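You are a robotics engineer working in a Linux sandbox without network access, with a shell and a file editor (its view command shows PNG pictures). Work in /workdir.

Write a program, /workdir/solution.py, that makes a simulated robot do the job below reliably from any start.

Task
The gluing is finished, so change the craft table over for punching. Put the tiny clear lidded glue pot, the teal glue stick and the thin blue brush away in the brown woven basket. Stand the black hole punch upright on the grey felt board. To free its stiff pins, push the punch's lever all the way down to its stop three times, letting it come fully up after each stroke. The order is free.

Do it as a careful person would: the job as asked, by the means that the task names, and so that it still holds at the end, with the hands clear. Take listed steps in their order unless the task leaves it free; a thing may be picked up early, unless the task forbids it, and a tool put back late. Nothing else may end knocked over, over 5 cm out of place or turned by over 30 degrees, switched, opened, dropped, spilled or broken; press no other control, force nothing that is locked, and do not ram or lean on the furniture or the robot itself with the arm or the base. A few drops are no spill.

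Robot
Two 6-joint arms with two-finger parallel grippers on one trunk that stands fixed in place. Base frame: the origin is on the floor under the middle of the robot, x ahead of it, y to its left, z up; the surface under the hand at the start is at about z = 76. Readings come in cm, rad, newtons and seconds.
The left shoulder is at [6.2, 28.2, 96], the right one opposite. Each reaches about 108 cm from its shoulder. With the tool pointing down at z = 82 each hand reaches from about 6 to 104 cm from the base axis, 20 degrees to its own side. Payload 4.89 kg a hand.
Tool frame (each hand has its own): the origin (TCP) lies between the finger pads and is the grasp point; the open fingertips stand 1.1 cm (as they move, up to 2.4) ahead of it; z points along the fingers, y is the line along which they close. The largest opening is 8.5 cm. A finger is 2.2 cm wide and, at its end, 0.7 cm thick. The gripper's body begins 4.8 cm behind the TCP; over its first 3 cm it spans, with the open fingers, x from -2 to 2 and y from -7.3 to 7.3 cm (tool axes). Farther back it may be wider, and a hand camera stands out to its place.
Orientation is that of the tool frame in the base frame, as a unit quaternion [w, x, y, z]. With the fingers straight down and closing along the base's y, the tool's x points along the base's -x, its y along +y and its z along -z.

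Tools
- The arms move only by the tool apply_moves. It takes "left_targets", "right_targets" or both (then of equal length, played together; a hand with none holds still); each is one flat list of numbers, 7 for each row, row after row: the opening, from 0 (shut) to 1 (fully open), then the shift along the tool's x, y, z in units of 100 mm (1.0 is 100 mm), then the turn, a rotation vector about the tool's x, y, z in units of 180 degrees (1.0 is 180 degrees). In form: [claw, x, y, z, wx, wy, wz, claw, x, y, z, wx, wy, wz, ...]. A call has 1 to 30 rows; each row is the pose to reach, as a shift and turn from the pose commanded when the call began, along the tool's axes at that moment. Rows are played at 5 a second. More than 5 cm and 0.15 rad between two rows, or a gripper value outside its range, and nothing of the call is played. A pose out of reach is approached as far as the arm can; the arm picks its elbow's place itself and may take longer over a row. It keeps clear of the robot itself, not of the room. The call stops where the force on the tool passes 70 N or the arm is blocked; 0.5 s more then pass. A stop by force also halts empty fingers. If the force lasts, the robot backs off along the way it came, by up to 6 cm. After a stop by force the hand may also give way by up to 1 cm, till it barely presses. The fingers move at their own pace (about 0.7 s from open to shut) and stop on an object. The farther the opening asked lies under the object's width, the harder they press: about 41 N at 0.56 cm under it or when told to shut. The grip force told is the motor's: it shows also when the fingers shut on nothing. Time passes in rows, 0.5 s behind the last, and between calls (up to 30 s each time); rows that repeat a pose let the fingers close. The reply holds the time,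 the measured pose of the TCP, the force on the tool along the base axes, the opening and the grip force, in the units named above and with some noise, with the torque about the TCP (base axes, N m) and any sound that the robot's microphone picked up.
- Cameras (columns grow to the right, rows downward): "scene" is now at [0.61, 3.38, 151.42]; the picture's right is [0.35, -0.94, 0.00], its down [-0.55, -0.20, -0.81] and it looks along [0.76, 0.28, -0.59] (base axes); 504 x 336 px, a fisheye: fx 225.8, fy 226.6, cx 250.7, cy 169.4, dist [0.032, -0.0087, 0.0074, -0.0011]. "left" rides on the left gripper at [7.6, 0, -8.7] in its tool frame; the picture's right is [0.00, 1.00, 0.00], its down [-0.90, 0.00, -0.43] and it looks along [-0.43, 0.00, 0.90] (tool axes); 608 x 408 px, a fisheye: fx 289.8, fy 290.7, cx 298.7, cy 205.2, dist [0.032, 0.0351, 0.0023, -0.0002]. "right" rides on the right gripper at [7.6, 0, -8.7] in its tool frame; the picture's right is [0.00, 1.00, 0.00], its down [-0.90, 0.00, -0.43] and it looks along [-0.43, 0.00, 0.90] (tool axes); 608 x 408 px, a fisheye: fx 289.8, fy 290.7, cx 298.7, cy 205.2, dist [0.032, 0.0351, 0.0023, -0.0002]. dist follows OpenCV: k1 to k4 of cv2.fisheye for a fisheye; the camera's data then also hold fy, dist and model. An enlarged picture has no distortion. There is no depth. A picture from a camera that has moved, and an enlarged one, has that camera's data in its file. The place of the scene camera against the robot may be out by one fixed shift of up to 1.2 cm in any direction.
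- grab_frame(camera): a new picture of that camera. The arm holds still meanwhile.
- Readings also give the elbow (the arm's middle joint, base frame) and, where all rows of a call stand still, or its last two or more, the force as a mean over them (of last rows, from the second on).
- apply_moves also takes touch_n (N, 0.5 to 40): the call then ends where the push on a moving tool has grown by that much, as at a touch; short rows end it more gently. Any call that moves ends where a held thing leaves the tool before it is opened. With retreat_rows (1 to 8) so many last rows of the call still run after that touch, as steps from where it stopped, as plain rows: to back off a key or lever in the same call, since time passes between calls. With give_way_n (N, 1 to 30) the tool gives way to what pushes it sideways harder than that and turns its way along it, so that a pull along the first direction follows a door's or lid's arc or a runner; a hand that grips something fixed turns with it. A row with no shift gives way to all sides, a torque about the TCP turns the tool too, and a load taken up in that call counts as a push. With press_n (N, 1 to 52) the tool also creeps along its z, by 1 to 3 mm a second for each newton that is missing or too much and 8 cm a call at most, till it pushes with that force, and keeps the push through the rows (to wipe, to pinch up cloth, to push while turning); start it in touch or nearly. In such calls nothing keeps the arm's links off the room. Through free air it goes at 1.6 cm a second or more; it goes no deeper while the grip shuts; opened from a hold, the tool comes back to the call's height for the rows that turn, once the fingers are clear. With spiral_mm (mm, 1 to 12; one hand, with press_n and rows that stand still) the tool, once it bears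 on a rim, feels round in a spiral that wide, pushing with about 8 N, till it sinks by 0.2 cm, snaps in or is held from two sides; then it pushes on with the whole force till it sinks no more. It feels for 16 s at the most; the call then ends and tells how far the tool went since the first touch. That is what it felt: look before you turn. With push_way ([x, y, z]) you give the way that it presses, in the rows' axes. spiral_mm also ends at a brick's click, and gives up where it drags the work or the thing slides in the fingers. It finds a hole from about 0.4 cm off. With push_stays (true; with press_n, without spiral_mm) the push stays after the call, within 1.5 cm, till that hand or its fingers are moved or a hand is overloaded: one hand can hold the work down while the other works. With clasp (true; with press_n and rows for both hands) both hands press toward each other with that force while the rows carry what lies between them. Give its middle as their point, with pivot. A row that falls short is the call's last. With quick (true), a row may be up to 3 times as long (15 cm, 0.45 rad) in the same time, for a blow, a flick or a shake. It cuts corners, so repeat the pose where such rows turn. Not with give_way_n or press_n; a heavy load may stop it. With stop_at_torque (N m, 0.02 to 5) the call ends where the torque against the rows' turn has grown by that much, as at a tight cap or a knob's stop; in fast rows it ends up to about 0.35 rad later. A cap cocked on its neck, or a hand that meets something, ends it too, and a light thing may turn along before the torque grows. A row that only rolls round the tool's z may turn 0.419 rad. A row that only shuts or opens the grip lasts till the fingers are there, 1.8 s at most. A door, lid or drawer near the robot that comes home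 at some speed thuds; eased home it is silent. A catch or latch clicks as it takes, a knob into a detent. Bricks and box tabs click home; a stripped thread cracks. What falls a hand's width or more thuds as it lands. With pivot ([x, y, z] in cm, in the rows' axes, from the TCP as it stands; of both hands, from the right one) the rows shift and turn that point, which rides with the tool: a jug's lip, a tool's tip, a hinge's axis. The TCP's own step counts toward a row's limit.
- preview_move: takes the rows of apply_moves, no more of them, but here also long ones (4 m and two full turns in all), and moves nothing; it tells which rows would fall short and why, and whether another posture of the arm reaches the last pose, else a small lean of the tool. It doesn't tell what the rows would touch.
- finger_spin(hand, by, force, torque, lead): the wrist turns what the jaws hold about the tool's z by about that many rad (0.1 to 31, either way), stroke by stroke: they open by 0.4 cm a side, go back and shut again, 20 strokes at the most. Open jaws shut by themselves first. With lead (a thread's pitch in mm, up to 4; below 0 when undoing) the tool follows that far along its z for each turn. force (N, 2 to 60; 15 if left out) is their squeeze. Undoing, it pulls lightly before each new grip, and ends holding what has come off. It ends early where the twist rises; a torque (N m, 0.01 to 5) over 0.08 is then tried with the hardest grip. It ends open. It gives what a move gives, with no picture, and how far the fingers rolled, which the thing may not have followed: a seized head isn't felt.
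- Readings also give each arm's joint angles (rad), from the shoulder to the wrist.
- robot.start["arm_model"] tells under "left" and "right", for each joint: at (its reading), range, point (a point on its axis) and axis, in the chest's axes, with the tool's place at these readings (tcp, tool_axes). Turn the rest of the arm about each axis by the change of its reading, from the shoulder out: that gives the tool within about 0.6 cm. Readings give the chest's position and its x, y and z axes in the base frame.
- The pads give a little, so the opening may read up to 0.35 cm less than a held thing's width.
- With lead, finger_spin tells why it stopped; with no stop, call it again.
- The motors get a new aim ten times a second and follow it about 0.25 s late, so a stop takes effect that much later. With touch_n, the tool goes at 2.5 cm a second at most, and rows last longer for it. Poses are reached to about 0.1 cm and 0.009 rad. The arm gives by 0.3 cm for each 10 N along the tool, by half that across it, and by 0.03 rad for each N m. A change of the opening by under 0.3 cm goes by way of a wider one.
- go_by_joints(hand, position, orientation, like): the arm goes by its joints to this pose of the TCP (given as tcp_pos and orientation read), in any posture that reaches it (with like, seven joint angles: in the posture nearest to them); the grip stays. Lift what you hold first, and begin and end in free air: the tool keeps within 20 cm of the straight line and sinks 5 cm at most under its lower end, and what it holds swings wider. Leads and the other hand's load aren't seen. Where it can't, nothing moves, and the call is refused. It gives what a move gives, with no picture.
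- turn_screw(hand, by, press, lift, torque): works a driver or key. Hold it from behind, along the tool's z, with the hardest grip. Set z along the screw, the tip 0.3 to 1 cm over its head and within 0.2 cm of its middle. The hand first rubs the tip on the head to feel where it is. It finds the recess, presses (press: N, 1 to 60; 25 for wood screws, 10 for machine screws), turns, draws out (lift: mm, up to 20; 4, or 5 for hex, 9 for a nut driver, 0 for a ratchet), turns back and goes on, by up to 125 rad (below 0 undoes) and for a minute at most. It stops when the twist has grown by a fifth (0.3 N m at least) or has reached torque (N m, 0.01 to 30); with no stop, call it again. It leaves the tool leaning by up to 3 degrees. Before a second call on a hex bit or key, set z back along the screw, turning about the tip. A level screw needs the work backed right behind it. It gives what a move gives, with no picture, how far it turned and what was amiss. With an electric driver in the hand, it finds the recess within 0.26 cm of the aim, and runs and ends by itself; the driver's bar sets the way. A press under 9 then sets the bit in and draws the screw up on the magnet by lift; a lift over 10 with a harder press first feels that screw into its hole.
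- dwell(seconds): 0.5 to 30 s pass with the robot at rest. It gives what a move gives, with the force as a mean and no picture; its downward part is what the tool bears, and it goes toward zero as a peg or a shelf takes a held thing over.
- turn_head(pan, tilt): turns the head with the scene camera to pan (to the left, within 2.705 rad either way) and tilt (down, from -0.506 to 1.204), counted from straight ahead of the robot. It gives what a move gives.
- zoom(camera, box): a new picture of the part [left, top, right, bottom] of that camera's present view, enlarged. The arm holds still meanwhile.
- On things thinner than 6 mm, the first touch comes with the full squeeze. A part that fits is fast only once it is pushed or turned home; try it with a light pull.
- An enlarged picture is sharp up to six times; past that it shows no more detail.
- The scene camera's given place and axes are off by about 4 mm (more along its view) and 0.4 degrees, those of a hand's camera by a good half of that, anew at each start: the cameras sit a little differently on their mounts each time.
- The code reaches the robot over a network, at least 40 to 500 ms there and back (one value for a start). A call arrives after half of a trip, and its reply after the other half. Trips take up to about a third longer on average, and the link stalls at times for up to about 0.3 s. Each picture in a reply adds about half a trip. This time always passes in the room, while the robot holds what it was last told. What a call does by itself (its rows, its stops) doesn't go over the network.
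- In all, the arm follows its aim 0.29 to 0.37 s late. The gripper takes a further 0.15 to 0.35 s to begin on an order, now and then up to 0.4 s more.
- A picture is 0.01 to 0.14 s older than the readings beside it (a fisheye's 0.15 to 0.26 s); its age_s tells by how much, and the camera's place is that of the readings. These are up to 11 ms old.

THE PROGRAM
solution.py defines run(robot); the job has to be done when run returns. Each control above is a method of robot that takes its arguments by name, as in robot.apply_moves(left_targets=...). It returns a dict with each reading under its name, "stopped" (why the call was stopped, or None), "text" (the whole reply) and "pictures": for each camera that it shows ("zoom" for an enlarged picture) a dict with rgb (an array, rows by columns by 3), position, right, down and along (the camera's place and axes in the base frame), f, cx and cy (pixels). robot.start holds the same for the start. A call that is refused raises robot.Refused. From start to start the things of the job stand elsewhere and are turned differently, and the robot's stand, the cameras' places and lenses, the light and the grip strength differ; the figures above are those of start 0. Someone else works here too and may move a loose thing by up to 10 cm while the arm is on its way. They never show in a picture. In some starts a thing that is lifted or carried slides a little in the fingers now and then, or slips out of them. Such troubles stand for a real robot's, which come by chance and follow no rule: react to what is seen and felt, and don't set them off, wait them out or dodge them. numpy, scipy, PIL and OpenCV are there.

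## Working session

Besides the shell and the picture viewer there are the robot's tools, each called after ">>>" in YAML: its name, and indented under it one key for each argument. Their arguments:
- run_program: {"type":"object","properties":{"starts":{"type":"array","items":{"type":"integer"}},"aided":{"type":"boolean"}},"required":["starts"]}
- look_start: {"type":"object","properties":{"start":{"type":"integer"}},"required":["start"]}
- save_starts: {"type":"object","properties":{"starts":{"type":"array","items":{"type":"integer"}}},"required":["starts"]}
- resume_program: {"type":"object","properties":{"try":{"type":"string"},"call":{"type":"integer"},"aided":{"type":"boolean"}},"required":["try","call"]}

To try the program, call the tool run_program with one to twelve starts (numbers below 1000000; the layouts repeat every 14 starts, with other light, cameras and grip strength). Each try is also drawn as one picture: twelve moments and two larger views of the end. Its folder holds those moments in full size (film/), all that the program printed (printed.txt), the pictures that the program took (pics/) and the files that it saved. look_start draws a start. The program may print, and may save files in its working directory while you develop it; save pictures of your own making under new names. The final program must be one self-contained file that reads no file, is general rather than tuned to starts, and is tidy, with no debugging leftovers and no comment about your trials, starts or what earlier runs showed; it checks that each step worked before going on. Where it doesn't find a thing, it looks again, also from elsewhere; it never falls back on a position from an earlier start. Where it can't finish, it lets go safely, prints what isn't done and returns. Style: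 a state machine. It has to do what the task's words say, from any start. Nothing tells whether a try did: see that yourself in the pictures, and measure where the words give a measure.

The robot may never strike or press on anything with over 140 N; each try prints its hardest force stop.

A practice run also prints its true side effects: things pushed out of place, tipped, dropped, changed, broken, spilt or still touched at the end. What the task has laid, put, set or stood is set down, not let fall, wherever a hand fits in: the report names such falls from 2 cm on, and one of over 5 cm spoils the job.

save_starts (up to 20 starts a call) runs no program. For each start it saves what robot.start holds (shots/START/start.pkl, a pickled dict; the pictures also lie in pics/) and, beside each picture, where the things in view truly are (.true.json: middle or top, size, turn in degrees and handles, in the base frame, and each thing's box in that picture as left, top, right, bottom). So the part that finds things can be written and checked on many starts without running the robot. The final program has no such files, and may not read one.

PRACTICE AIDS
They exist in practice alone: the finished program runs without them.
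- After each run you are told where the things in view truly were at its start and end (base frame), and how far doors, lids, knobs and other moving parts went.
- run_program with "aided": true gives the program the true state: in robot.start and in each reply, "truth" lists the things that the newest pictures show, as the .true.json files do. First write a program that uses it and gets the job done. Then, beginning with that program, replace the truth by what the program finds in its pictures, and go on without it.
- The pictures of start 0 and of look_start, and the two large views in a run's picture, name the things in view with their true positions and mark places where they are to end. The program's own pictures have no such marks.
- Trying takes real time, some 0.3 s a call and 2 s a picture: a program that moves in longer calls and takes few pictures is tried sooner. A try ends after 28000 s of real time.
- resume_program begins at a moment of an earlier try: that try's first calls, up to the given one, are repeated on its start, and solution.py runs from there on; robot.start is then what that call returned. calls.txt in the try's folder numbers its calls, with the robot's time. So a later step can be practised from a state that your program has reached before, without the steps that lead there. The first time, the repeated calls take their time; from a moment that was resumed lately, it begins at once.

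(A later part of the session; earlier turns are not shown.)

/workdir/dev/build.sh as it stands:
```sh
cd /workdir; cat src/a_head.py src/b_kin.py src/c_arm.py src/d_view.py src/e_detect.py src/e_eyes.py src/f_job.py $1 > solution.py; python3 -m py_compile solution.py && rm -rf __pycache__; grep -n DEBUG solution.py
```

```bash
cd /workdir && sed -n 1,270p src/f_job.py
```

```text
# ---------------------------------------------------------------------------- planning grips

@dataclass
class Grip:
    """How a small thing is taken: the tool's pose, the fingers' gaps and the thing's spheres in the tool's frame."""
    tool: np.ndarray
    opening: float
    width: float
    load: np.ndarray
    upright: bool
    fits_basket: bool = True


@dataclass
class Heap:
    """Things that already lie in the basket, as spheres."""
    spheres: np.ndarray

    def distance(self, points):
        gaps = np.linalg.norm(points[..., None, :] - self.spheres[:, :3], axis=-1) - self.spheres[:, 3]
        return gaps.min(-1, initial=np.inf)


def usable_poses(side, options, costs, opening, obstacles, lead_in, least=0.3):
    """The poses that are reachable and clear, also all along the shift lead_in, the cheapest first."""
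    options = np.array(options)
    gaps = np.min([clearance(side, shifted(options, share * lead_in), opening, obstacles)
                   for share in np.linspace(0, 1, 6)], 0)
    total = np.where(gaps > least, np.array(costs) + 3 * np.maximum(0, 2.0 - gaps), np.inf)
    if not np.isfinite(total.min()):
        raise Trouble("there is no room for the hand")
    return options[np.argsort(total)[:np.isfinite(total).sum()]]


def plan_grip(side, name, seen, basket, contents, obstacles):
    """The best grip; if there is one, a grip from which the thing can also be set down in the basket."""
    radius, length = SHAPES[name]
    opening = 2 * radius + 2.0
    if seen.upright:
        point = seen.centre + UP * (length / 2 - UPRIGHT_GRIP_DEPTH[name])
        tips = [(point, yaw, 0.0) for yaw in np.radians(np.arange(-165, 180, 15))]
    else:
        # The end on the camera's side will point up in the basket; the grip is near that end.
        middle = seen.centre - UP * (radius - (0.3 if name == STICK else 0.0))
        tips = [(middle + end * (length / 2 - inset) * seen.axis, bearing(-end * seen.axis), 8.0 * rank + 5.0 * (end < 0))
                for end in (1, -1) for rank, inset in enumerate(GRIP_FROM_END[name])]
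    rolls = (0.0, 0.3, -0.3) if name == STICK and not seen.upright else (0.0,)
    options, costs = [], []
    for (point, yaw, dislike), pitch, roll in itertools.product(tips, GRIP_PITCHES, rolls):
        tool = pose(point + UP * 1.1 * abs(math.sin(pitch)), yaw, pitch, roll)
        options.append(shifted(tool, -fingertip(2 * radius) * tool_axes(tool)[:, 2]))
        costs.append(0.3 * abs(yaw) + 12 * abs(pitch) + 30 * abs(roll) + dislike)
    body = seen.centre + np.outer(np.linspace(-1, 1, round(length)) * max(0.0, length / 2 - radius), seen.axis)
    grips = [Grip(tool, opening, 2 * radius, np.column_stack([(body - tool[:3]) @ tool_axes(tool), np.full(len(body), radius)]),
                  seen.upright) for tool in usable_poses(side, options, costs, opening, obstacles, HOVER * UP)[:10]]
    for grip in grips:
        with contextlib.suppress(Trouble):
            plan_stowing(side, name, grip, basket, contents)
            return grip
    return replace(grips[0], fits_basket=False)


def plan_stowing(side, name, grip, basket, contents):
    """The tool's pose at which the held thing rests in the basket."""
    radius, heap = SHAPES[name][0], Heap(contents)
    if grip.upright:
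        places = [(0.0, 2.1 * heading(turn), 0.0) for turn in np.radians(np.arange(0, 360, 45))]
        places += [(0.0, away * heading(0.0), 0.0) for away in (1.0, 1.5, 2.6)]
    else:
        places = [(incline, np.array([beyond, aside, 0.0]), 2.0 * rank)
                  for rank, (incline, beyond) in enumerate(LEANS[name]) for aside in (0.0, -1.2, 1.2)]
    options, costs = [], []
    for yaw, (incline, offset, dislike) in itertools.product(np.radians(np.arange(-165, 180, 15)), places):
        tool = pose((0, 0, 0), yaw, grip.tool[4] + incline)
        riding = placed(grip.load, tool)[0]
        height = TABLE + np.interp(np.linalg.norm(offset), *BASKET_WALL.T) + radius
        foot = at_height(basket + Rotation.from_euler("z", yaw).apply(offset), height)
        options.append(shifted(tool, foot - riding[riding[:, 2].argmin()]))
        gap = heap.distance(riding + options[-1][:3]).min() - radius
        crowding = 2 * max(0.0, 2.0 - gap) + 10 * max(0.0, 0.6 - gap)
        costs.append(0.3 * abs(wrapped(yaw - grip.tool[3])) + 0.2 * abs(yaw) + crowding + dislike)
    return usable_poses(side, options, costs, grip.width + RELEASE_GAP, [Bowl(basket), heap], 12 * UP, least=-0.5)[0]


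def pinch_pose(punch, hand_over, skew):
    """The pose that pinches the lever's front between the pads, skewed round the lever's normal."""
    level = pose(punch.centre + LEVER_PINCH[0] * punch.axis + LEVER_PINCH[1] * UP,
                 wrapped(bearing(-punch.axis) + hand_over * np.pi / 2), 0.0, hand_over * (np.pi / 2 - LEVER_SLOPE))
    matrix = tool_axes(level) @ Rotation.from_euler("y", skew).as_matrix()
    tips = level[:3] + 1.2 * tool_axes(level)[:, 2]
    return pose_from_axes(tips - 1.2 * matrix[:, 2], matrix)


def turned_about(tool, point, angle):
    """The pose after a turn about the vertical through point."""
    offset = Rotation.from_euler("z", angle).apply(tool[:3] - point)
    return pose(point + offset, tool[3] + angle, tool[4], tool[5])


def carry_way(tool, punch, spot, angle):
    """Poses that carry the pinched punch just over the board's height to spot, turning it by angle."""
    count = math.ceil(max(level_distance(spot, punch.centre) / 2.0, abs(angle) / 0.08, 1))
    way = at_height(spot - punch.centre, 0.0)
    lift = UP * (TABLE + BOARD_HEIGHT + CARRY_GAP - punch.centre[2])
    return np.array([shifted(turned_about(tool, punch.centre, angle * share), lift + way * share)
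                     for share in np.linspace(0, 1, count + 1)])


def backed_off(tool, distance=PINCH_RUN):
    return shifted(tool, -distance * tool_axes(tool)[:, 2])


def lever_way(pinch):
    """The corners of the way by which the hand leaves a pinch; it comes the same way."""
    return np.array([pinch, backed_off(pinch), shifted(backed_off(pinch), 5 * UP)])


def plan_carry(side, tool, posture, punch, spot, obstacles):
    """The cost and poses of the best way to the board; the cost is inf if there is none."""
    best = (np.inf, None)
    for angle in sorted(np.radians(np.arange(-180, 181, 15)), key=abs):
        if abs(angle) > best[0]:
            break
        way = carry_way(tool, punch, spot, angle)
        tools = np.vstack([way, lever_way(shifted(way[-1], -CARRY_GAP * UP))])
        gap = clearance(side, tools, PINCH_OPENING, obstacles, posture).min()
        joints = arm_solution(side, way, posture)[0]
        if gap > 1.0 and np.abs(np.diff(joints, axis=0)).max() < 0.45:
            cost = abs(angle) + max(0.0, 3.0 - gap) + 2 * max(0.0, 0.6 - np.abs(np.sin(joints[:, 4])).min())
            best = min(best, (cost, way), key=lambda option: option[0])
    return best


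def plan_pinch(side, punch, spot, obstacles, failed_styles):
    """The cost, pose and style (posture, hand_over, skew) of the best pinch for taking the punch to spot."""
    best = (np.inf, None, None)
    for skew, hand_over, posture in itertools.product(sorted(SKEWS, key=abs), (1, -1), (1, -1)):
        tool, style = pinch_pose(punch, hand_over, skew), (posture, hand_over, skew)
        failures = sum(failed[:2] == style[:2] and abs(failed[2] - skew) < 0.25 for failed in failed_styles)
        cost = 5 * abs(skew) + 0.2 * (posture < 0) + 3 * failures
        if cost < best[0] and clearance(side, lever_way(tool), PINCH_OPENING, obstacles, posture).min() > 1.2:
            cost += plan_carry(side, tool, posture, punch, spot, obstacles)[0]
            best = min(best, (cost, tool, style), key=lambda option: option[0])
    return best


def slide_way(punch, face, length, angle):
    """Poses that push one face of the punch's base along an arc with two fingertips, and where the punch ends."""
    yaw = wrapped(bearing(punch.axis) + face * np.pi / 2)
    tip = punch.centre - (PUNCH_HALF_BASE[face % 2] + 1.1) * heading(yaw) + 0.5 * UP
    touching = backed_off(pose(tip, yaw, -0.2), fingertip(SLIDE_OPENING))
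    tools, centre = [shifted(touching, -2.0 * heading(yaw)), touching], punch.centre
    for turned in np.arange(length) * angle / length:
        step = heading(yaw + turned)
        tools.append(shifted(turned_about(tools[-1], centre, angle / length), step))
        centre = centre + step
    return np.array(tools), Sighting(centre, heading(bearing(punch.axis) + angle))


def plan_slide(side, punch, spot, obstacles):
    """The poses and posture that slide the punch over the bare strip beside the board till it can be pinched."""
    best, strip = (np.inf, None, None), spot[:2] + BARE_STRIP_MIDDLE
    allowed = np.maximum(BARE_STRIP_REACH, np.abs(punch.centre[:2] - strip))
    for face, length, curve in itertools.product(range(4), (7, 12), (0.07, -0.07, 0.0)):
        tools, slid = slide_way(punch, face, length, curve * length)
        postures = [each for each in (1, -1) if clearance(side, tools, SLIDE_OPENING, obstacles, each).min() > 1.0]
        if postures and np.all(np.abs(slid.centre[:2] - strip) < allowed):
            cost = min(plan_pinch(side, slid, spot, obstacles, [])[0], 20 + level_distance(slid.centre, strip))
            best = min(best, (cost + 0.1 * length, tools, postures[0]), key=lambda option: option[0])
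    if best[1] is None:
        raise Trouble("the lever cannot be reached")
    return best[1:]


# ---------------------------------------------------------------------------- the job

class Job:
    """The state machine: each state is a method that returns the next state."""

    def __init__(self, robot):
        self.link = Link(robot)
        self.left, self.right = Arm(self.link, "left"), Arm(self.link, "right")
        self.eyes = Eyes(self.left, self.right)
        self.open_tasks, self.failed_tasks = [POT, STICK, BRUSH, PUNCH, LEVER], []
        self.troubles = dict.fromkeys(self.open_tasks, 0)
        self.task = self.open_tasks[0]
        self.grip = self.stow_pose = self.pinch = self.pinch_style = self.push = self.lever_top = None
        self.way_out = []        # where the hand has to go before it may rise
        self.failed_styles, self.lifted = [], set()
        self.gripping = self.carrying = False
        self.strokes = 0

    def run(self):
        state = self.choose_task
        while state:
            try:
                state = state()
            except Trouble as trouble:
                print(f"{self.task}: {trouble}")
                self.troubles[self.task] += 3 if isinstance(trouble, NotFound) else 1
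                state = self.recover if self.troubles[self.task] < 2 * MOST_TROUBLES else self.give_up
            except OutOfCalls:
                self.link.calls_left = 60
                state = self.give_up
        undone = self.failed_tasks + self.open_tasks
        print("Not done: " + ", ".join(undone) if undone else "All done.")

    @property
    def arm(self):
        return self.right if self.task in (PUNCH, LEVER) else self.left

    def obstacles(self, but=None, basket_reach=BASKET_HANDLE_REACH):
        known, posts = self.eyes.known, []
        if BASKET in known:
            posts.append(Post(known[BASKET].centre, basket_reach, TABLE + BASKET_TOP))
        if STICK in known and but != STICK and known[STICK].upright:
            posts.append(Post(known[STICK].centre, STICK_RADIUS, TABLE + STICK_LENGTH))
        if PUNCH in known and but != PUNCH:
            posts.append(Post(known[PUNCH].centre, 7.8, known[PUNCH].centre[2] + 7.5))
        return posts

    def choose_task(self):
        if not self.open_tasks:
            return self.finish
        self.task = self.open_tasks[0]
        if self.troubles[self.task] >= MOST_TROUBLES:
            self.failed_tasks.append(self.open_tasks.pop(0))
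            return self.choose_task
        (self.left if self.arm is self.right else self.right).park()
        return {PUNCH: self.find_punch, LEVER: self.find_lever}.get(self.task, self.find_thing)

    def task_done(self):
        self.open_tasks.remove(self.task)
        return self.choose_task

    def finish(self):
        self.right.park()
        self.left.park()

    # ---- the three small things

    def find_thing(self):
        if BASKET not in self.eyes.known:
            self.eyes.find(BASKET)
        if self.task in self.lifted and self.eyes.is_in_basket(self.task):
            return self.task_done
        self.eyes.find(self.task)
        return self.approach_thing

    def approach_thing(self):
        arm, known = self.left, self.eyes.known
        plan = functools.partial(plan_grip, arm.side, self.task, known[self.task], known[BASKET].centre,
                                 self.eyes.contents(but=self.task))
        try:
            self.grip = plan(self.obstacles(but=self.task))
        except Trouble:          # the basket's handle stands out on one side only
            self.grip = plan(self.obstacles(but=self.task, basket_reach=BASKET_WALL[-1, 0]))
        arm.opening = self.grip.opening
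        arm.travel(shifted(self.grip.tool, HOVER * UP))
        if not self.eyes.looks_unmoved(self.task):
            raise Trouble("it may have been moved")
        return self.reach_down

    def reach_down(self):
        """Brings the fingers down on both sides of the thing; for the thin brush, down to the surface."""
        arm, grip = self.left, self.grip
        arm.move(shifted(arm.tool, (1.8 - HOVER) * UP), step=1.0, guard=3.0)
        touched = arm.feel(-(2.6 if self.task == BRUSH else 1.8) * UP, 2.0, step=0.15 if self.task == BRUSH else 0.3)
        if self.task == BRUSH and not touched:
```

```bash
cd /workdir && sed -n 271,520p src/f_job.py; cat dev/harness.py
```

```text
            raise Trouble("no surface was felt under it")
        if self.task == POT and arm.tool[2] > grip.tool[2] + 0.7:
            raise Trouble("a finger came down on it")
        return self.grasp_thing

    def grasp_thing(self):
        arm, grip = self.left, self.grip
        self.gripping = True
        width = arm.set_opening(0.0)
        if not 0.3 * grip.width < width < grip.width + 0.7:
            raise Trouble(f"the fingers closed to {width:.1f} cm")
        arm.load, grip.tool, self.carrying = grip.load, arm.tool, True
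        self.lifted.add(self.task)
        arm.move(shifted(arm.tool, 4 * UP), step=1.2)
        return self.carry_thing if grip.fits_basket else self.move_thing_aside

    def move_thing_aside(self):
        """Sets a thing that lay too near the basket down farther out, where a better grip can be had."""
        known = self.eyes.known
        away = 8.0 * heading(bearing(known[self.task].centre - known[BASKET].centre))
        self.grip.tool = shifted(self.grip.tool, away)
        known[self.task].centre = known[self.task].centre + away
        self.arm.move(shifted(self.arm.tool, away), step=1.0, guard=3.0)
        return self.put_down

    def carry_thing(self):
        """Takes the thing over the basket with the camera looking down, and makes sure of the basket's place."""
        arm = self.left
        for _ in range(4):
            if not arm.is_holding():
                raise Trouble("the fingers are empty")
            basket = self.eyes.known[BASKET].centre
            self.stow_pose = plan_stowing(arm.side, self.task, self.grip, basket, self.eyes.contents(but=self.task))
            arm.travel(arm.raised(pose(self.stow_pose[:3], self.stow_pose[3], self.grip.tool[4]), 1))
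            closer = self.eyes.glance_at_basket().centre
            if level_distance(closer, basket) < 1.5:
                self.stow_pose = shifted(self.stow_pose, closer - basket)
                return self.set_thing_down
        raise Trouble("the basket keeps being somewhere else")

    def set_thing_down(self):
        arm, goal = self.left, self.stow_pose
        arm.travel(arm.raised(goal, 1))
        arm.move(pose(at_height(goal, arm.tool[2]), *arm.tool[3:]))
        if not arm.is_holding():
            raise Trouble("the fingers are empty")
        if not arm.feel(UP * (goal[2] + 1.5 - arm.tool[2]), 2.5, step=0.5):
            arm.feel(-2.1 * UP, 1.3)
        if arm.tool[2] > goal[2] + 3.0:
            raise Trouble("it met something above the basket's floor")
        self.eyes.note_stowed(self.task, np.column_stack([placed(arm.load, arm.tool)[0], arm.load[:, 3]]))
        self.let_go()
        return self.check_basket

    def let_go(self):
        """Opens the fingers just enough and draws the hand clear."""
        arm, at_lever = self.arm, self.task == PUNCH
        if self.gripping:
            arm.load, self.gripping, self.carrying = None, False, False
            self.way_out = list(lever_way(arm.tool)[1:]) if at_lever else [backed_off(arm.tool, 1.5)]
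            arm.set_opening(PINCH_OPENING if at_lever else min(FULL_OPENING, arm.read("gripper_width") + RELEASE_GAP))
        while self.way_out:
            arm.move(self.way_out[0], step=1.0)
            del self.way_out[0]
        arm.move(arm.raised(arm.tool, arm.posture), step=2.0, guard=10.0)

    def check_basket(self):
        if not self.eyes.is_in_basket(self.task):
            raise Trouble("it is not to be seen in the basket")
        del self.eyes.known[self.task]
        return self.task_done

    # ---- the punch

    def find_punch(self):
        self.eyes.find(BOARD)
        self.eyes.find(PUNCH)
        return self.task_done if self.eyes.punch_is_on_board() else self.approach_lever

    def approach_lever(self):
        arm, known = self.right, self.eyes.known
        _, self.pinch, style = plan_pinch(arm.side, known[PUNCH], known[BOARD].centre,
                                          self.obstacles(but=PUNCH), self.failed_styles)
        self.pinch_style = style
        if style is None:
            return self.slide_punch
        arm.opening = PINCH_OPENING
        arm.travel(lever_way(self.pinch)[-1], style[0])
        self.pinch = pose(self.pinch[:3], *arm.tool[3:])
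        self.way_out = [arm.tool]
        arm.move(backed_off(self.pinch), step=1.0, guard=6.0)
        if not self.eyes.looks_unmoved(PUNCH):
            self.pinch_style = None
            raise Trouble("it may have been moved")
        return self.pinch_lever

    def slide_punch(self):
        """Turns a punch whose lever the hand cannot get in front of."""
        arm, known = self.right, self.eyes.known
        way, posture = plan_slide(arm.side, known[PUNCH], known[BOARD].centre, self.obstacles(but=PUNCH))
        arm.opening = SLIDE_OPENING
        arm.travel(way[0], posture)
        arm.move(*(way[1:] + arm.tool - way[0]), guard=15.0)
        known[PUNCH].centre = at_height(arm.tool[:3] + 7.0 * heading(arm.tool[3]), TABLE)
        self.way_out = [shifted(arm.tool, -1.5 * heading(arm.tool[3]))]
        return self.back_off

    def pinch_lever(self):
        arm = self.right
        self.way_out = list(lever_way(self.pinch)[1:])
        arm.move(self.pinch, step=1.0, guard=4.0)
        self.gripping = True
        width = arm.set_opening(0.0)
        if not 0.4 < width < 1.8:
            raise Trouble(f"the fingers closed to {width:.1f} cm")
        arm.load = np.zeros((0, 4))
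        return self.carry_punch

    def carry_punch(self):
        arm, known = self.right, self.eyes.known
        for _ in range(3):
            punch, board = known[PUNCH], known[BOARD]
            _, way = plan_carry(arm.side, arm.tool, arm.posture, punch, board.centre, self.obstacles(but=PUNCH))
            if way is None:
                raise Trouble("there is no way to the board")
            turn = way[-1][3] - arm.tool[3]
            self.carrying = True
            arm.move(way[0], step=0.8)
            arm.move(*way[1:], step=2.1, turn=0.1, guard=2.5)
            known[PUNCH] = Sighting(board.centre + CARRY_GAP * UP, heading(bearing(punch.axis) + turn))
            if not self.eyes.glance_at_board():
                return self.set_punch_down
        raise Trouble("the board keeps being somewhere else")

    def set_punch_down(self):
        if not self.right.feel(-(CARRY_GAP + 0.8) * UP, 3.0, step=0.25):
            raise Trouble("the board was not felt under it")
        self.let_go()
        return self.check_punch

    def check_punch(self):
        self.eyes.find(BOARD)
        self.eyes.find(PUNCH)
        if not self.eyes.punch_is_on_board():
            raise Trouble("it does not stand on the board")
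        return self.task_done

    # ---- the strokes

    def find_lever(self):
        if self.troubles[LEVER] or PUNCH in self.failed_tasks:
            self.eyes.find(PUNCH)
        if PUNCH not in self.failed_tasks and not self.eyes.punch_is_on_board():
            self.open_tasks.insert(0, PUNCH)
            return self.choose_task
        return self.approach_lever_top

    def approach_lever_top(self):
        arm, punch = self.right, self.eyes.known[PUNCH]
        top = punch.centre + LEVER_PUSH[0] * punch.axis + (LEVER_PUSH[1] + fingertip(0)) * UP
        options = [pose(top, wrapped(bearing(punch.axis) + turn)) for turn in np.arange(4) * np.pi / 2]
        costs = [abs(tool[3]) * 0.3 + index % 2 for index, tool in enumerate(options)]
        self.push = usable_poses(arm.side, options, costs, 0.0, self.obstacles(but=PUNCH), 4 * UP)[0]
        arm.opening = 0.0
        arm.travel(shifted(self.push, 4 * UP))
        self.push = pose(self.push[:3], *arm.tool[3:])
        if not self.eyes.looks_unmoved(PUNCH):
            raise Trouble("the punch may have been moved")
        arm.move(shifted(self.push, 0.8 * UP), step=1.0, guard=4.0)
        self.lever_top = self.touch_lever()
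        return self.stroke_lever

    def touch_lever(self):
        """Touches the lever lightly and returns the TCP's height there."""
        if not self.right.feel(-1.6 * UP, 2.0, step=0.15):
            raise Trouble("the lever was not felt")
        return self.right.read("tcp_pos")[2]

    def push_to(self, z):
        """Aims the TCP at height z; returns the force and the height that it comes to."""
        arm = self.right
        goal = pose(at_height(arm.tool, z), *arm.tool[3:])
        arm.play([*between(arm.tool, goal, 0.45, 1.0), goal, goal])
        return arm.read("mean force")[2], arm.read("tcp_pos")[2]

    def stroke_lever(self):
        """Pushes till more force moves the lever no further."""
        aim = self.lever_top - LEVER_TRAVEL - 1.0
        force, height = self.push_to(aim)
        at_stop = False
        while not at_stop and force < 52 and aim > self.lever_top - 6:
            aim -= 0.35
            earlier_height = height
            force, height = self.push_to(aim)
            at_stop = force > 25 and earlier_height - height < 0.08
        if not at_stop or self.lever_top - height < 0.7 * LEVER_TRAVEL:
            raise Trouble(f"the lever went down {self.lever_top - height:.1f} cm under {force:.0f} N")
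        return self.release_lever

    def release_lever(self):
        self.right.move(shifted(self.push, 1.0 * UP), step=0.6)
        if self.touch_lever() < self.lever_top - 0.3:
            raise Trouble("the lever did not come up")
        self.strokes += 1
        return self.stroke_lever if self.strokes < 3 else self.leave_lever

    def leave_lever(self):
        """Lifts the fingers off the lever and sees that the punch still stands on the board."""
        self.open_tasks.remove(LEVER)
        self.right.move(shifted(self.push, 4 * UP), step=2.0)
        if PUNCH not in self.failed_tasks and not self.eyes.looks_unmoved(PUNCH):
            self.open_tasks.append(PUNCH)
        return self.choose_task

    # ---- trouble

    def recover(self):
        """Decides how to go on after trouble, by what the hand still holds."""
        if self.pinch_style:
            self.failed_styles.append(self.pinch_style)
        if self.carrying:
            self.eyes.known[self.task].centre = at_height(self.arm.tool, self.eyes.known[self.task].centre[2])
        if not self.arm.is_holding():
            return self.back_off
        # A second try with the same grip takes turns with a new grip.
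        return self.carry_thing if self.task != PUNCH and self.troubles[self.task] % 2 else self.put_down

    def put_down(self):
        """Sets the held thing down: a small one where it was taken, the punch where it is."""
        if self.task != PUNCH:
            self.arm.travel(shifted(self.grip.tool, 3 * UP))
        self.arm.feel(-4.5 * UP, 6.0, step=0.25)
        return self.back_off

    def back_off(self):
        self.let_go()
        return self.choose_task

    def give_up(self):
        """Ends the job: sets down what is held and lets go, as far as the arm still can."""
        with contextlib.suppress(Trouble, OutOfCalls):
            if self.arm.is_holding():
                self.put_down()
            self.let_go()


def run(robot):
    Job(robot).run()


# ---- practice harness
import json
LOG=[]; TAG=['']
_call=Link.call
def call(self,control,**a):
    r=_call(self,control,**a)
    if r.get('stopped') and 'as much as was asked' not in r['stopped']: print('   [stop]',r['clock'],r['stopped'])
    for k in r:
        if 'sound' in k: print('   [sound]',r['clock'],r[k])
    if control in('zoom','grab_frame'):
        s=a['camera']
        LOG.append(dict(tag=TAG[0],side=s,clock=self.readings['clock'],tcp=self.readings.get(s+'_tcp_pos'),quat=self.readings.get(s+'_orientation'),width=self.readings.get(s+'_gripper_width')))
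        json.dump(LOG,open('log.json','w'))
    return r
Link.call=call
def note(*a): print(*a,file=open('trace.txt','a'))
def _wrap(n):
    f=getattr(Job,n)
    def g(self):
        TAG[0]=n+' '+self.task; note(self.link.readings['clock'],MOST_CALLS-self.link.calls_left,len(LOG),TAG[0],np.round(self.arm.tool,2),self.arm.read('gripper_width')); return f(self)
    setattr(Job,n,g)
for _n in 'find_thing approach_thing reach_down grasp_thing carry_thing set_thing_down let_go check_basket find_punch approach_lever slide_punch pinch_lever carry_punch set_punch_down check_punch find_lever stroke_lever release_lever leave_lever recover finish give_up'.split(): _wrap(_n)
def _spy(n,f):
    def g(*a):
        r=f(*a); note('      ',len(LOG)-1,n,[(np.round(s.centre,2).tolist(),'U' if s.upright else round(math.degrees(bearing(s.axis)),1),round(float(s.quality),2)) for s in (r[:2] if isinstance(r,list) else [r])]); return r
    return g
for _n,_s in SEARCHES.items(): _s.spot=_spy(_n,_s.spot)
fit_punch=_spy('fit',fit_punch)
```

```bash
cd /workdir && sh dev/build.sh "dev/harness.py dev/drop4.py"
```

```text
(no output)
```

>>> run_program:
  starts: [0,1,3,7,10]
  aided: true

```text
start 0: the program ran to its end; ended at 611 s after 425 calls; force stops 0; side effects: none; picture: runs/023_start0/film.png
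truly, at the start (base frame, cm): glue stick middle [63.4, 17.2, 80.8], turned 177.0 degrees; woven basket middle [49.6, 31.1, 83.3], turned -3.0 degrees; glue pot middle [84.1, 29.2, 77.2], turned -178.0 degrees; glue brush middle [78.3, 9.6, 76.6], turned 32.0 degrees; hole punch middle [59.5, -32.6, 77.9], turned -99.0 degrees; felt ironing board top [49.0, -4.0, 77.2], turned -90.0 degrees; hole punch lever middle [58.5, -32.4, 81.8], turned to -0.0 degrees (shut 0.0, open 16.0); basket handle middle [49.8, 38.3, 88.6], turned to 97.0 degrees (shut -97.0, open 97.0); felt ironing board middle [49.0, -4.0, 76.6], turned -90.0 degrees; paper towel middle [72.4, -9.6, 76.7], its own corners [[78.7, -2.5, 77.3], [65.4, -3.4, 76.2], [66.3, -16.8, 76.2], [79.0, -15.8, 79.2]], 98% lying open
truly, at the end (base frame, cm): glue stick middle [49.6, 28.3, 81.5], turned 111.0 degrees; woven basket middle [49.6, 31.1, 83.3], turned -3.0 degrees; glue pot middle [51.4, 32.8, 77.7], turned -169.0 degrees; glue brush middle [50.7, 32.9, 82.5], turned 31.0 degrees; hole punch middle [49.6, -4.6, 79.1], turned -85.0 degrees; felt ironing board top [49.0, -4.0, 77.2], turned -90.0 degrees; hole punch lever middle [48.6, -4.7, 83.0], turned to -0.0 degrees (shut 0.0, open 16.0); basket handle middle [49.8, 38.3, 88.6], turned to 97.0 degrees (shut -97.0, open 97.0)
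truly, parts that move: hole punch lever turns from 0 (shut) to 16 (open) degrees: -0 at the start, -0 to 1.2 on the way, -0 at the end; basket handle turns from -97 (shut) to 97 (open) degrees: 97 at the start, 97 to 97 on the way, 97 at the end; glue pot lid turns from 0 (shut) to 150 (open) degrees: -0 at the start, -0 to 6.2 on the way, -0 at the end
glue pot: dropped by the test
glue stick: dropped by the test
brush: dropped by the test
hole punch: the fingers closed to 0.0 cm
drop at 2.6279257792206465
hole punch: dropped by the test
All done.

start 1: the program ran to its end; ended at 602 s after 411 calls; force stops 0; side effects: none; picture: runs/023_start1/film.png
truly, at the start (base frame, cm): glue stick middle [64.4, 2.1, 80.8], turned -117.0 degrees; woven basket middle [44.4, 28.7, 83.3], turned 97.0 degrees; glue pot middle [84.1, 29.2, 77.2], turned -178.0 degrees; glue brush middle [78.4, 9.5, 76.6], turned 32.0 degrees; hole punch middle [38.8, -45.9, 77.9], turned 107.0 degrees; felt ironing board top [49.0, -4.0, 77.2], turned -90.0 degrees; hole punch lever middle [39.8, -45.6, 81.8], turned to -0.0 degrees (shut 0.0, open 16.0); basket handle middle [37.3, 27.6, 88.6], turned to 97.0 degrees (shut -97.0, open 97.0); felt ironing board middle [49.0, -4.0, 76.6], turned -90.0 degrees
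truly, at the end (base frame, cm): glue stick middle [42.4, 30.3, 81.5], turned -102.0 degrees; woven basket middle [44.4, 28.7, 83.3], turned 97.0 degrees; glue pot middle [46.0, 27.2, 77.7], turned -180.0 degrees; glue brush middle [46.3, 29.4, 82.5], turned 35.0 degrees; hole punch middle [49.6, -4.3, 79.1], turned 68.0 degrees; felt ironing board top [49.0, -4.0, 77.2], turned -90.0 degrees; hole punch lever middle [50.6, -4.7, 83.0], turned to -0.0 degrees (shut 0.0, open 16.0); basket handle middle [37.3, 27.6, 88.6], turned to 97.0 degrees (shut -97.0, open 97.0); glue pot lid middle [45.9, 27.2, 78.8], turned to -0.0 degrees (shut 0.0, open 150.0)
truly, parts that move: hole punch lever turns from 0 (shut) to 16 (open) degrees: -0 at the start, -0 to 0.8 on the way, -0 at the end; basket handle turns from -97 (shut) to 97 (open) degrees: 97 at the start, 97 to 97 on the way, 97 at the end; glue pot lid turns from 0 (shut) to 150 (open) degrees: -0 at the start, -0 to -0 on the way, -0 at the end
glue pot: dropped by the test
glue stick: dropped by the test
brush: dropped by the test
drop at 2.0105193287756293
hole punch: dropped by the test
hole punch: it may have been moved
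All done.

start 3: the program ran to its end; ended at 744 s after 439 calls; force stops 0; side effects: crumb was pushed out of place; chrysanthemum leaf was pushed out of place; picture: runs/023_start3/film.png
truly, at the start (base frame, cm): glue stick middle [64.0, -0.8, 80.8], turned -175.0 degrees; woven basket middle [55.2, 27.5, 83.3], turned -4.0 degrees; glue pot middle [84.1, 24.2, 77.2], turned -178.0 degrees; glue brush middle [78.3, 4.5, 76.6], turned 32.0 degrees; hole punch middle [49.4, -59.9, 77.9], turned 157.0 degrees; felt ironing board top [49.0, -9.0, 77.2], turned -90.0 degrees; hole punch lever middle [49.8, -59.0, 81.8], turned to -0.0 degrees (shut 0.0, open 16.0); basket handle middle [55.5, 34.7, 88.6], turned to 97.0 degrees (shut -97.0, open 97.0)
truly, at the end (base frame, cm): glue stick middle [53.8, 26.6, 81.5], turned -85.0 degrees; woven basket middle [55.2, 27.5, 83.3], turned -4.0 degrees; glue pot middle [56.4, 28.7, 77.7], turned -170.0 degrees; glue brush middle [56.0, 29.7, 82.7], turned 105.0 degrees; hole punch middle [48.0, -9.0, 79.1], turned 75.0 degrees; felt ironing board top [49.0, -9.0, 77.2], turned -90.0 degrees; hole punch lever middle [49.0, -9.2, 83.0], turned to -0.0 degrees (shut 0.0, open 16.0); basket handle middle [55.5, 34.7, 88.6], turned to 97.0 degrees (shut -97.0, open 97.0)
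truly, parts that move: hole punch lever turns from 0 (shut) to 16 (open) degrees: -0 at the start, -0 to 0.2 on the way, -0 at the end; basket handle turns from -97 (shut) to 97 (open) degrees: 97 at the start, 97 to 97 on the way, 97 at the end; glue pot lid turns from 0 (shut) to 150 (open) degrees: -0 at the start, -0 to -0 on the way, -0 at the end
glue pot: dropped by the test
glue pot: it may have been moved
glue stick: dropped by the test
brush: dropped by the test
drop at 0.6001271418075689
hole punch: dropped by the test
hole punch: it may have been moved
All done.

start 7: the program ran to its end; ended at 606 s after 439 calls; force stops 0; side effects: none; picture: runs/023_start7/film.png
truly, at the start (base frame, cm): glue stick middle [73.8, 26.1, 80.8], turned -177.0 degrees; woven basket middle [56.0, 33.0, 83.3], turned -18.0 degrees; glue pot middle [89.1, 29.2, 77.2], turned -178.0 degrees; glue brush middle [83.4, 9.5, 76.6], turned 32.0 degrees; hole punch middle [46.1, -28.2, 77.9], turned -158.0 degrees; felt ironing board top [54.0, -4.0, 77.2], turned -90.0 degrees; hole punch lever middle [45.7, -27.3, 81.8], turned to -0.0 degrees (shut 0.0, open 16.0); basket handle middle [58.1, 39.9, 88.6], turned to 97.0 degrees (shut -97.0, open 97.0)
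truly, at the end (base frame, cm): glue stick middle [59.8, 25.4, 81.5], turned 168.0 degrees; woven basket middle [61.7, 25.4, 83.3], turned -8.0 degrees; glue pot middle [69.8, 31.4, 77.0], turned -174.0 degrees; glue brush middle [62.8, 27.4, 82.6], turned 89.0 degrees; hole punch middle [54.2, -4.3, 79.1], turned 71.0 degrees; felt ironing board top [54.0, -4.0, 77.2], turned -90.0 degrees; hole punch lever middle [55.2, -4.7, 83.0], turned to -0.0 degrees (shut 0.0, open 16.0); basket handle middle [62.5, 32.6, 88.6], turned to 97.0 degrees (shut -97.0, open 97.0)
truly, parts that move: hole punch lever turns from 0 (shut) to 16 (open) degrees: -0 at the start, -0 to 2 on the way, -0 at the end; basket handle turns from -97 (shut) to 97 (open) degrees: 97 at the start, 97 to 97 on the way, 97 at the end; glue pot lid turns from 0 (shut) to 150 (open) degrees: -0 at the start, -0 to -0 on the way, -0 at the end
glue pot: dropped by the test
glue pot: the glue pot is nowhere to be seen
glue pot: the glue pot is nowhere to be seen
glue stick: it may have been moved
glue stick: dropped by the test
brush: dropped by the test
drop at 0.8985608003429348
hole punch: dropped by the test
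hole punch: it may have been moved
Not done: glue pot

start 10: the program ran to its end; ended at 705 s after 460 calls; force stops 0; side effects: none; picture: runs/023_start10/film.png
truly, at the start (base frame, cm): glue stick middle [72.4, 13.2, 80.8], turned 123.0 degrees; woven basket middle [53.2, 22.9, 83.3], turned 37.0 degrees; glue pot middle [89.1, 24.2, 77.2], turned -178.0 degrees; glue brush middle [83.3, 4.5, 76.6], turned 32.0 degrees; hole punch middle [44.5, -39.0, 77.9], turned 119.0 degrees; felt ironing board top [54.0, -9.0, 77.2], turned -90.0 degrees; hole punch lever middle [45.4, -38.5, 81.8], turned to -0.0 degrees (shut 0.0, open 16.0); basket handle middle [48.7, 28.6, 88.6], turned to 97.0 degrees (shut -97.0, open 97.0); felt ironing board middle [54.0, -9.0, 76.6], turned -90.0 degrees
truly, at the end (base frame, cm): glue stick middle [51.6, 24.4, 81.5], turned 121.0 degrees; woven basket middle [53.2, 22.9, 83.3], turned 37.0 degrees; glue pot middle [54.4, 21.0, 77.7], turned -178.0 degrees; glue brush middle [52.7, 20.8, 82.5], turned -129.0 degrees; hole punch middle [53.9, -9.3, 79.1], turned 72.0 degrees; felt ironing board top [54.0, -9.0, 77.2], turned -90.0 degrees; hole punch lever middle [54.9, -9.6, 83.0], turned to -0.0 degrees (shut 0.0, open 16.0); basket handle middle [48.7, 28.6, 88.6], turned to 97.0 degrees (shut -97.0, open 97.0)
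truly, parts that move: hole punch lever turns from 0 (shut) to 16 (open) degrees: -0 at the start, -0 to 0.3 on the way, -0 at the end; basket handle turns from -97 (shut) to 97 (open) degrees: 97 at the start, 97 to 97 on the way, 97 at the end; glue pot lid turns from 0 (shut) to 150 (open) degrees: -0 at the start, -0 to -0 on the way, -0 at the end; card box flap turns from -90 (shut) to 20 (open) degrees: 9 at the start, 9 to 9 on the way, 9 at the end
glue pot: dropped by the test
glue pot: it may have been moved
glue stick: dropped by the test
glue stick: it may have been moved
brush: dropped by the test
drop at 3.6850242217770166
hole punch: dropped by the test
hole punch: it may have been moved
All done.
```

```bash
cd /workdir; grep -n -A40 "find_punch" runs/023_start0/trace.txt | head -70; ls runs/023_start3
```

```text
93:395.0 278 35 find_punch hole punch [ 40. -48. 110.   0.   0.   0.] 8.52
94-       35 felt board [([49.25, -4.5, 77.2], 90.0, 2.68)]
95-       36 felt board [([49.25, -4.5, 77.2], 90.0, 2.76)]
96-       36 hole punch [([57.5, -29.5, 76.0], 'U', 0.67)]
97-       37 hole punch [([58.75, -33.0, 76.0], 'U', 0.65)]
98-       38 hole punch [([58.0, -32.25, 76.0], 'U', 0.74)]
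99-       40 fit [([59.14, -32.79, 76.0], 171.1, 0.37)]
100-416.2 296 41 approach_lever hole punch [ 50.75 -24.77  98.03  -0.8   -0.36   0.  ] 8.52
101-       41 fit [([60.13, -32.42, 76.0], 171.2, 0.42)]
102-432.8 306 42 pinch_lever hole punch [ 48.58 -31.13  84.59   1.42   0.     1.33] 3.58
103-438.8 309 42 recover hole punch [ 55.29 -32.18  82.9    1.42   0.     1.33] 0.01
104-438.8 309 42 let_go hole punch [ 55.29 -32.18  82.9    1.42   0.     1.33] 0.01
105:449.5 316 42 find_punch hole punch [ 48.58 -31.13  98.13   1.42   0.     1.33] 3.62
106-       42 felt board [([49.25, -4.5, 77.2], 90.0, 2.66)]
107-       43 hole punch [([51.64, -40.54, 76.0], 'U', 0.74)]
108-       44 hole punch [([53.39, -39.54, 76.0], 'U', 0.75)]
109-       46 fit [([53.93, -39.76, 76.0], 159.3, 0.36)]
110-473.1 335 47 approach_lever hole punch [ 46.14 -32.05  98.03  -0.8   -0.36   0.  ] 8.48
111-       47 fit [([53.48, -39.48, 76.0], 159.6, 0.42)]
112-489.3 345 48 pinch_lever hole punch [ 43.93 -35.98  84.59  -1.93   0.    -1.33] 3.55
113-506.3 356 48 recover hole punch [ 43.81 -22.38  86.67  -1.54   0.    -1.33] 0.97
114-506.3 356 48 let_go hole punch [ 43.81 -22.38  86.67  -1.54   0.    -1.33] 0.97
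115:516.3 363 48 find_punch hole punch [ 37.02 -22.59  98.13  -1.54   0.    -1.33] 3.63
116-       48 felt board [([49.25, -4.25, 77.2], 90.0, 2.6)]
117-       49 hole punch [([46.56, -22.63, 76.0], 'U', 0.59)]
118-       51 fit [([47.22, -22.76, 76.0], 169.1, 0.28)]
119-       51 fit [([47.11, -22.63, 76.78], 163.5, 0.23)]
120-538.3 379 52 approach_lever hole punch [ 39.31 -15.14  98.03  -0.8   -0.36   0.  ] 8.52
121-       52 fit [([47.78, -23.06, 76.78], 158.2, 0.3)]
122-554.7 389 53 pinch_lever hole punch [ 3.651e+01 -2.202e+01  8.529e+01  1.570e+00 -7.000e-02  1.340e+00] 3.67
123-560.6 392 53 carry_punch hole punch [ 4.332e+01 -2.188e+01  8.367e+01  1.570e+00 -7.000e-02  1.340e+00] 0.95
124-       53 felt board [([49.5, -5.0, 77.2], 90.0, 1.6)]
125-571.6 398 54 set_punch_down hole punch [ 4.539e+01 -4.500e+00  8.569e+01  1.840e+00 -7.000e-02  1.340e+00] 0.93
126-575.1 400 54 let_go hole punch [ 4.539e+01 -4.500e+00  8.417e+01  1.840e+00 -7.000e-02  1.340e+00] 0.93
127-585.4 407 54 check_punch hole punch [ 3.885e+01 -6.400e+00  9.820e+01  1.840e+00 -7.000e-02  1.340e+00] 3.59
128-       54 felt board [([49.25, -4.5, 77.2], 90.0, 2.65)]
129-       55 hole punch [([46.25, -4.5, 76.0], 'U', 0.77)]
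130-       57 fit [([49.41, -4.74, 77.2], -175.1, 0.3)]
131-606.7 423 58 finish hole punch [39.    2.98 99.23 -0.8  -0.36  0.  ] 8.5
calls.txt
film
film.png
log.json
pics
printed.txt
solution.py
trace.txt
```

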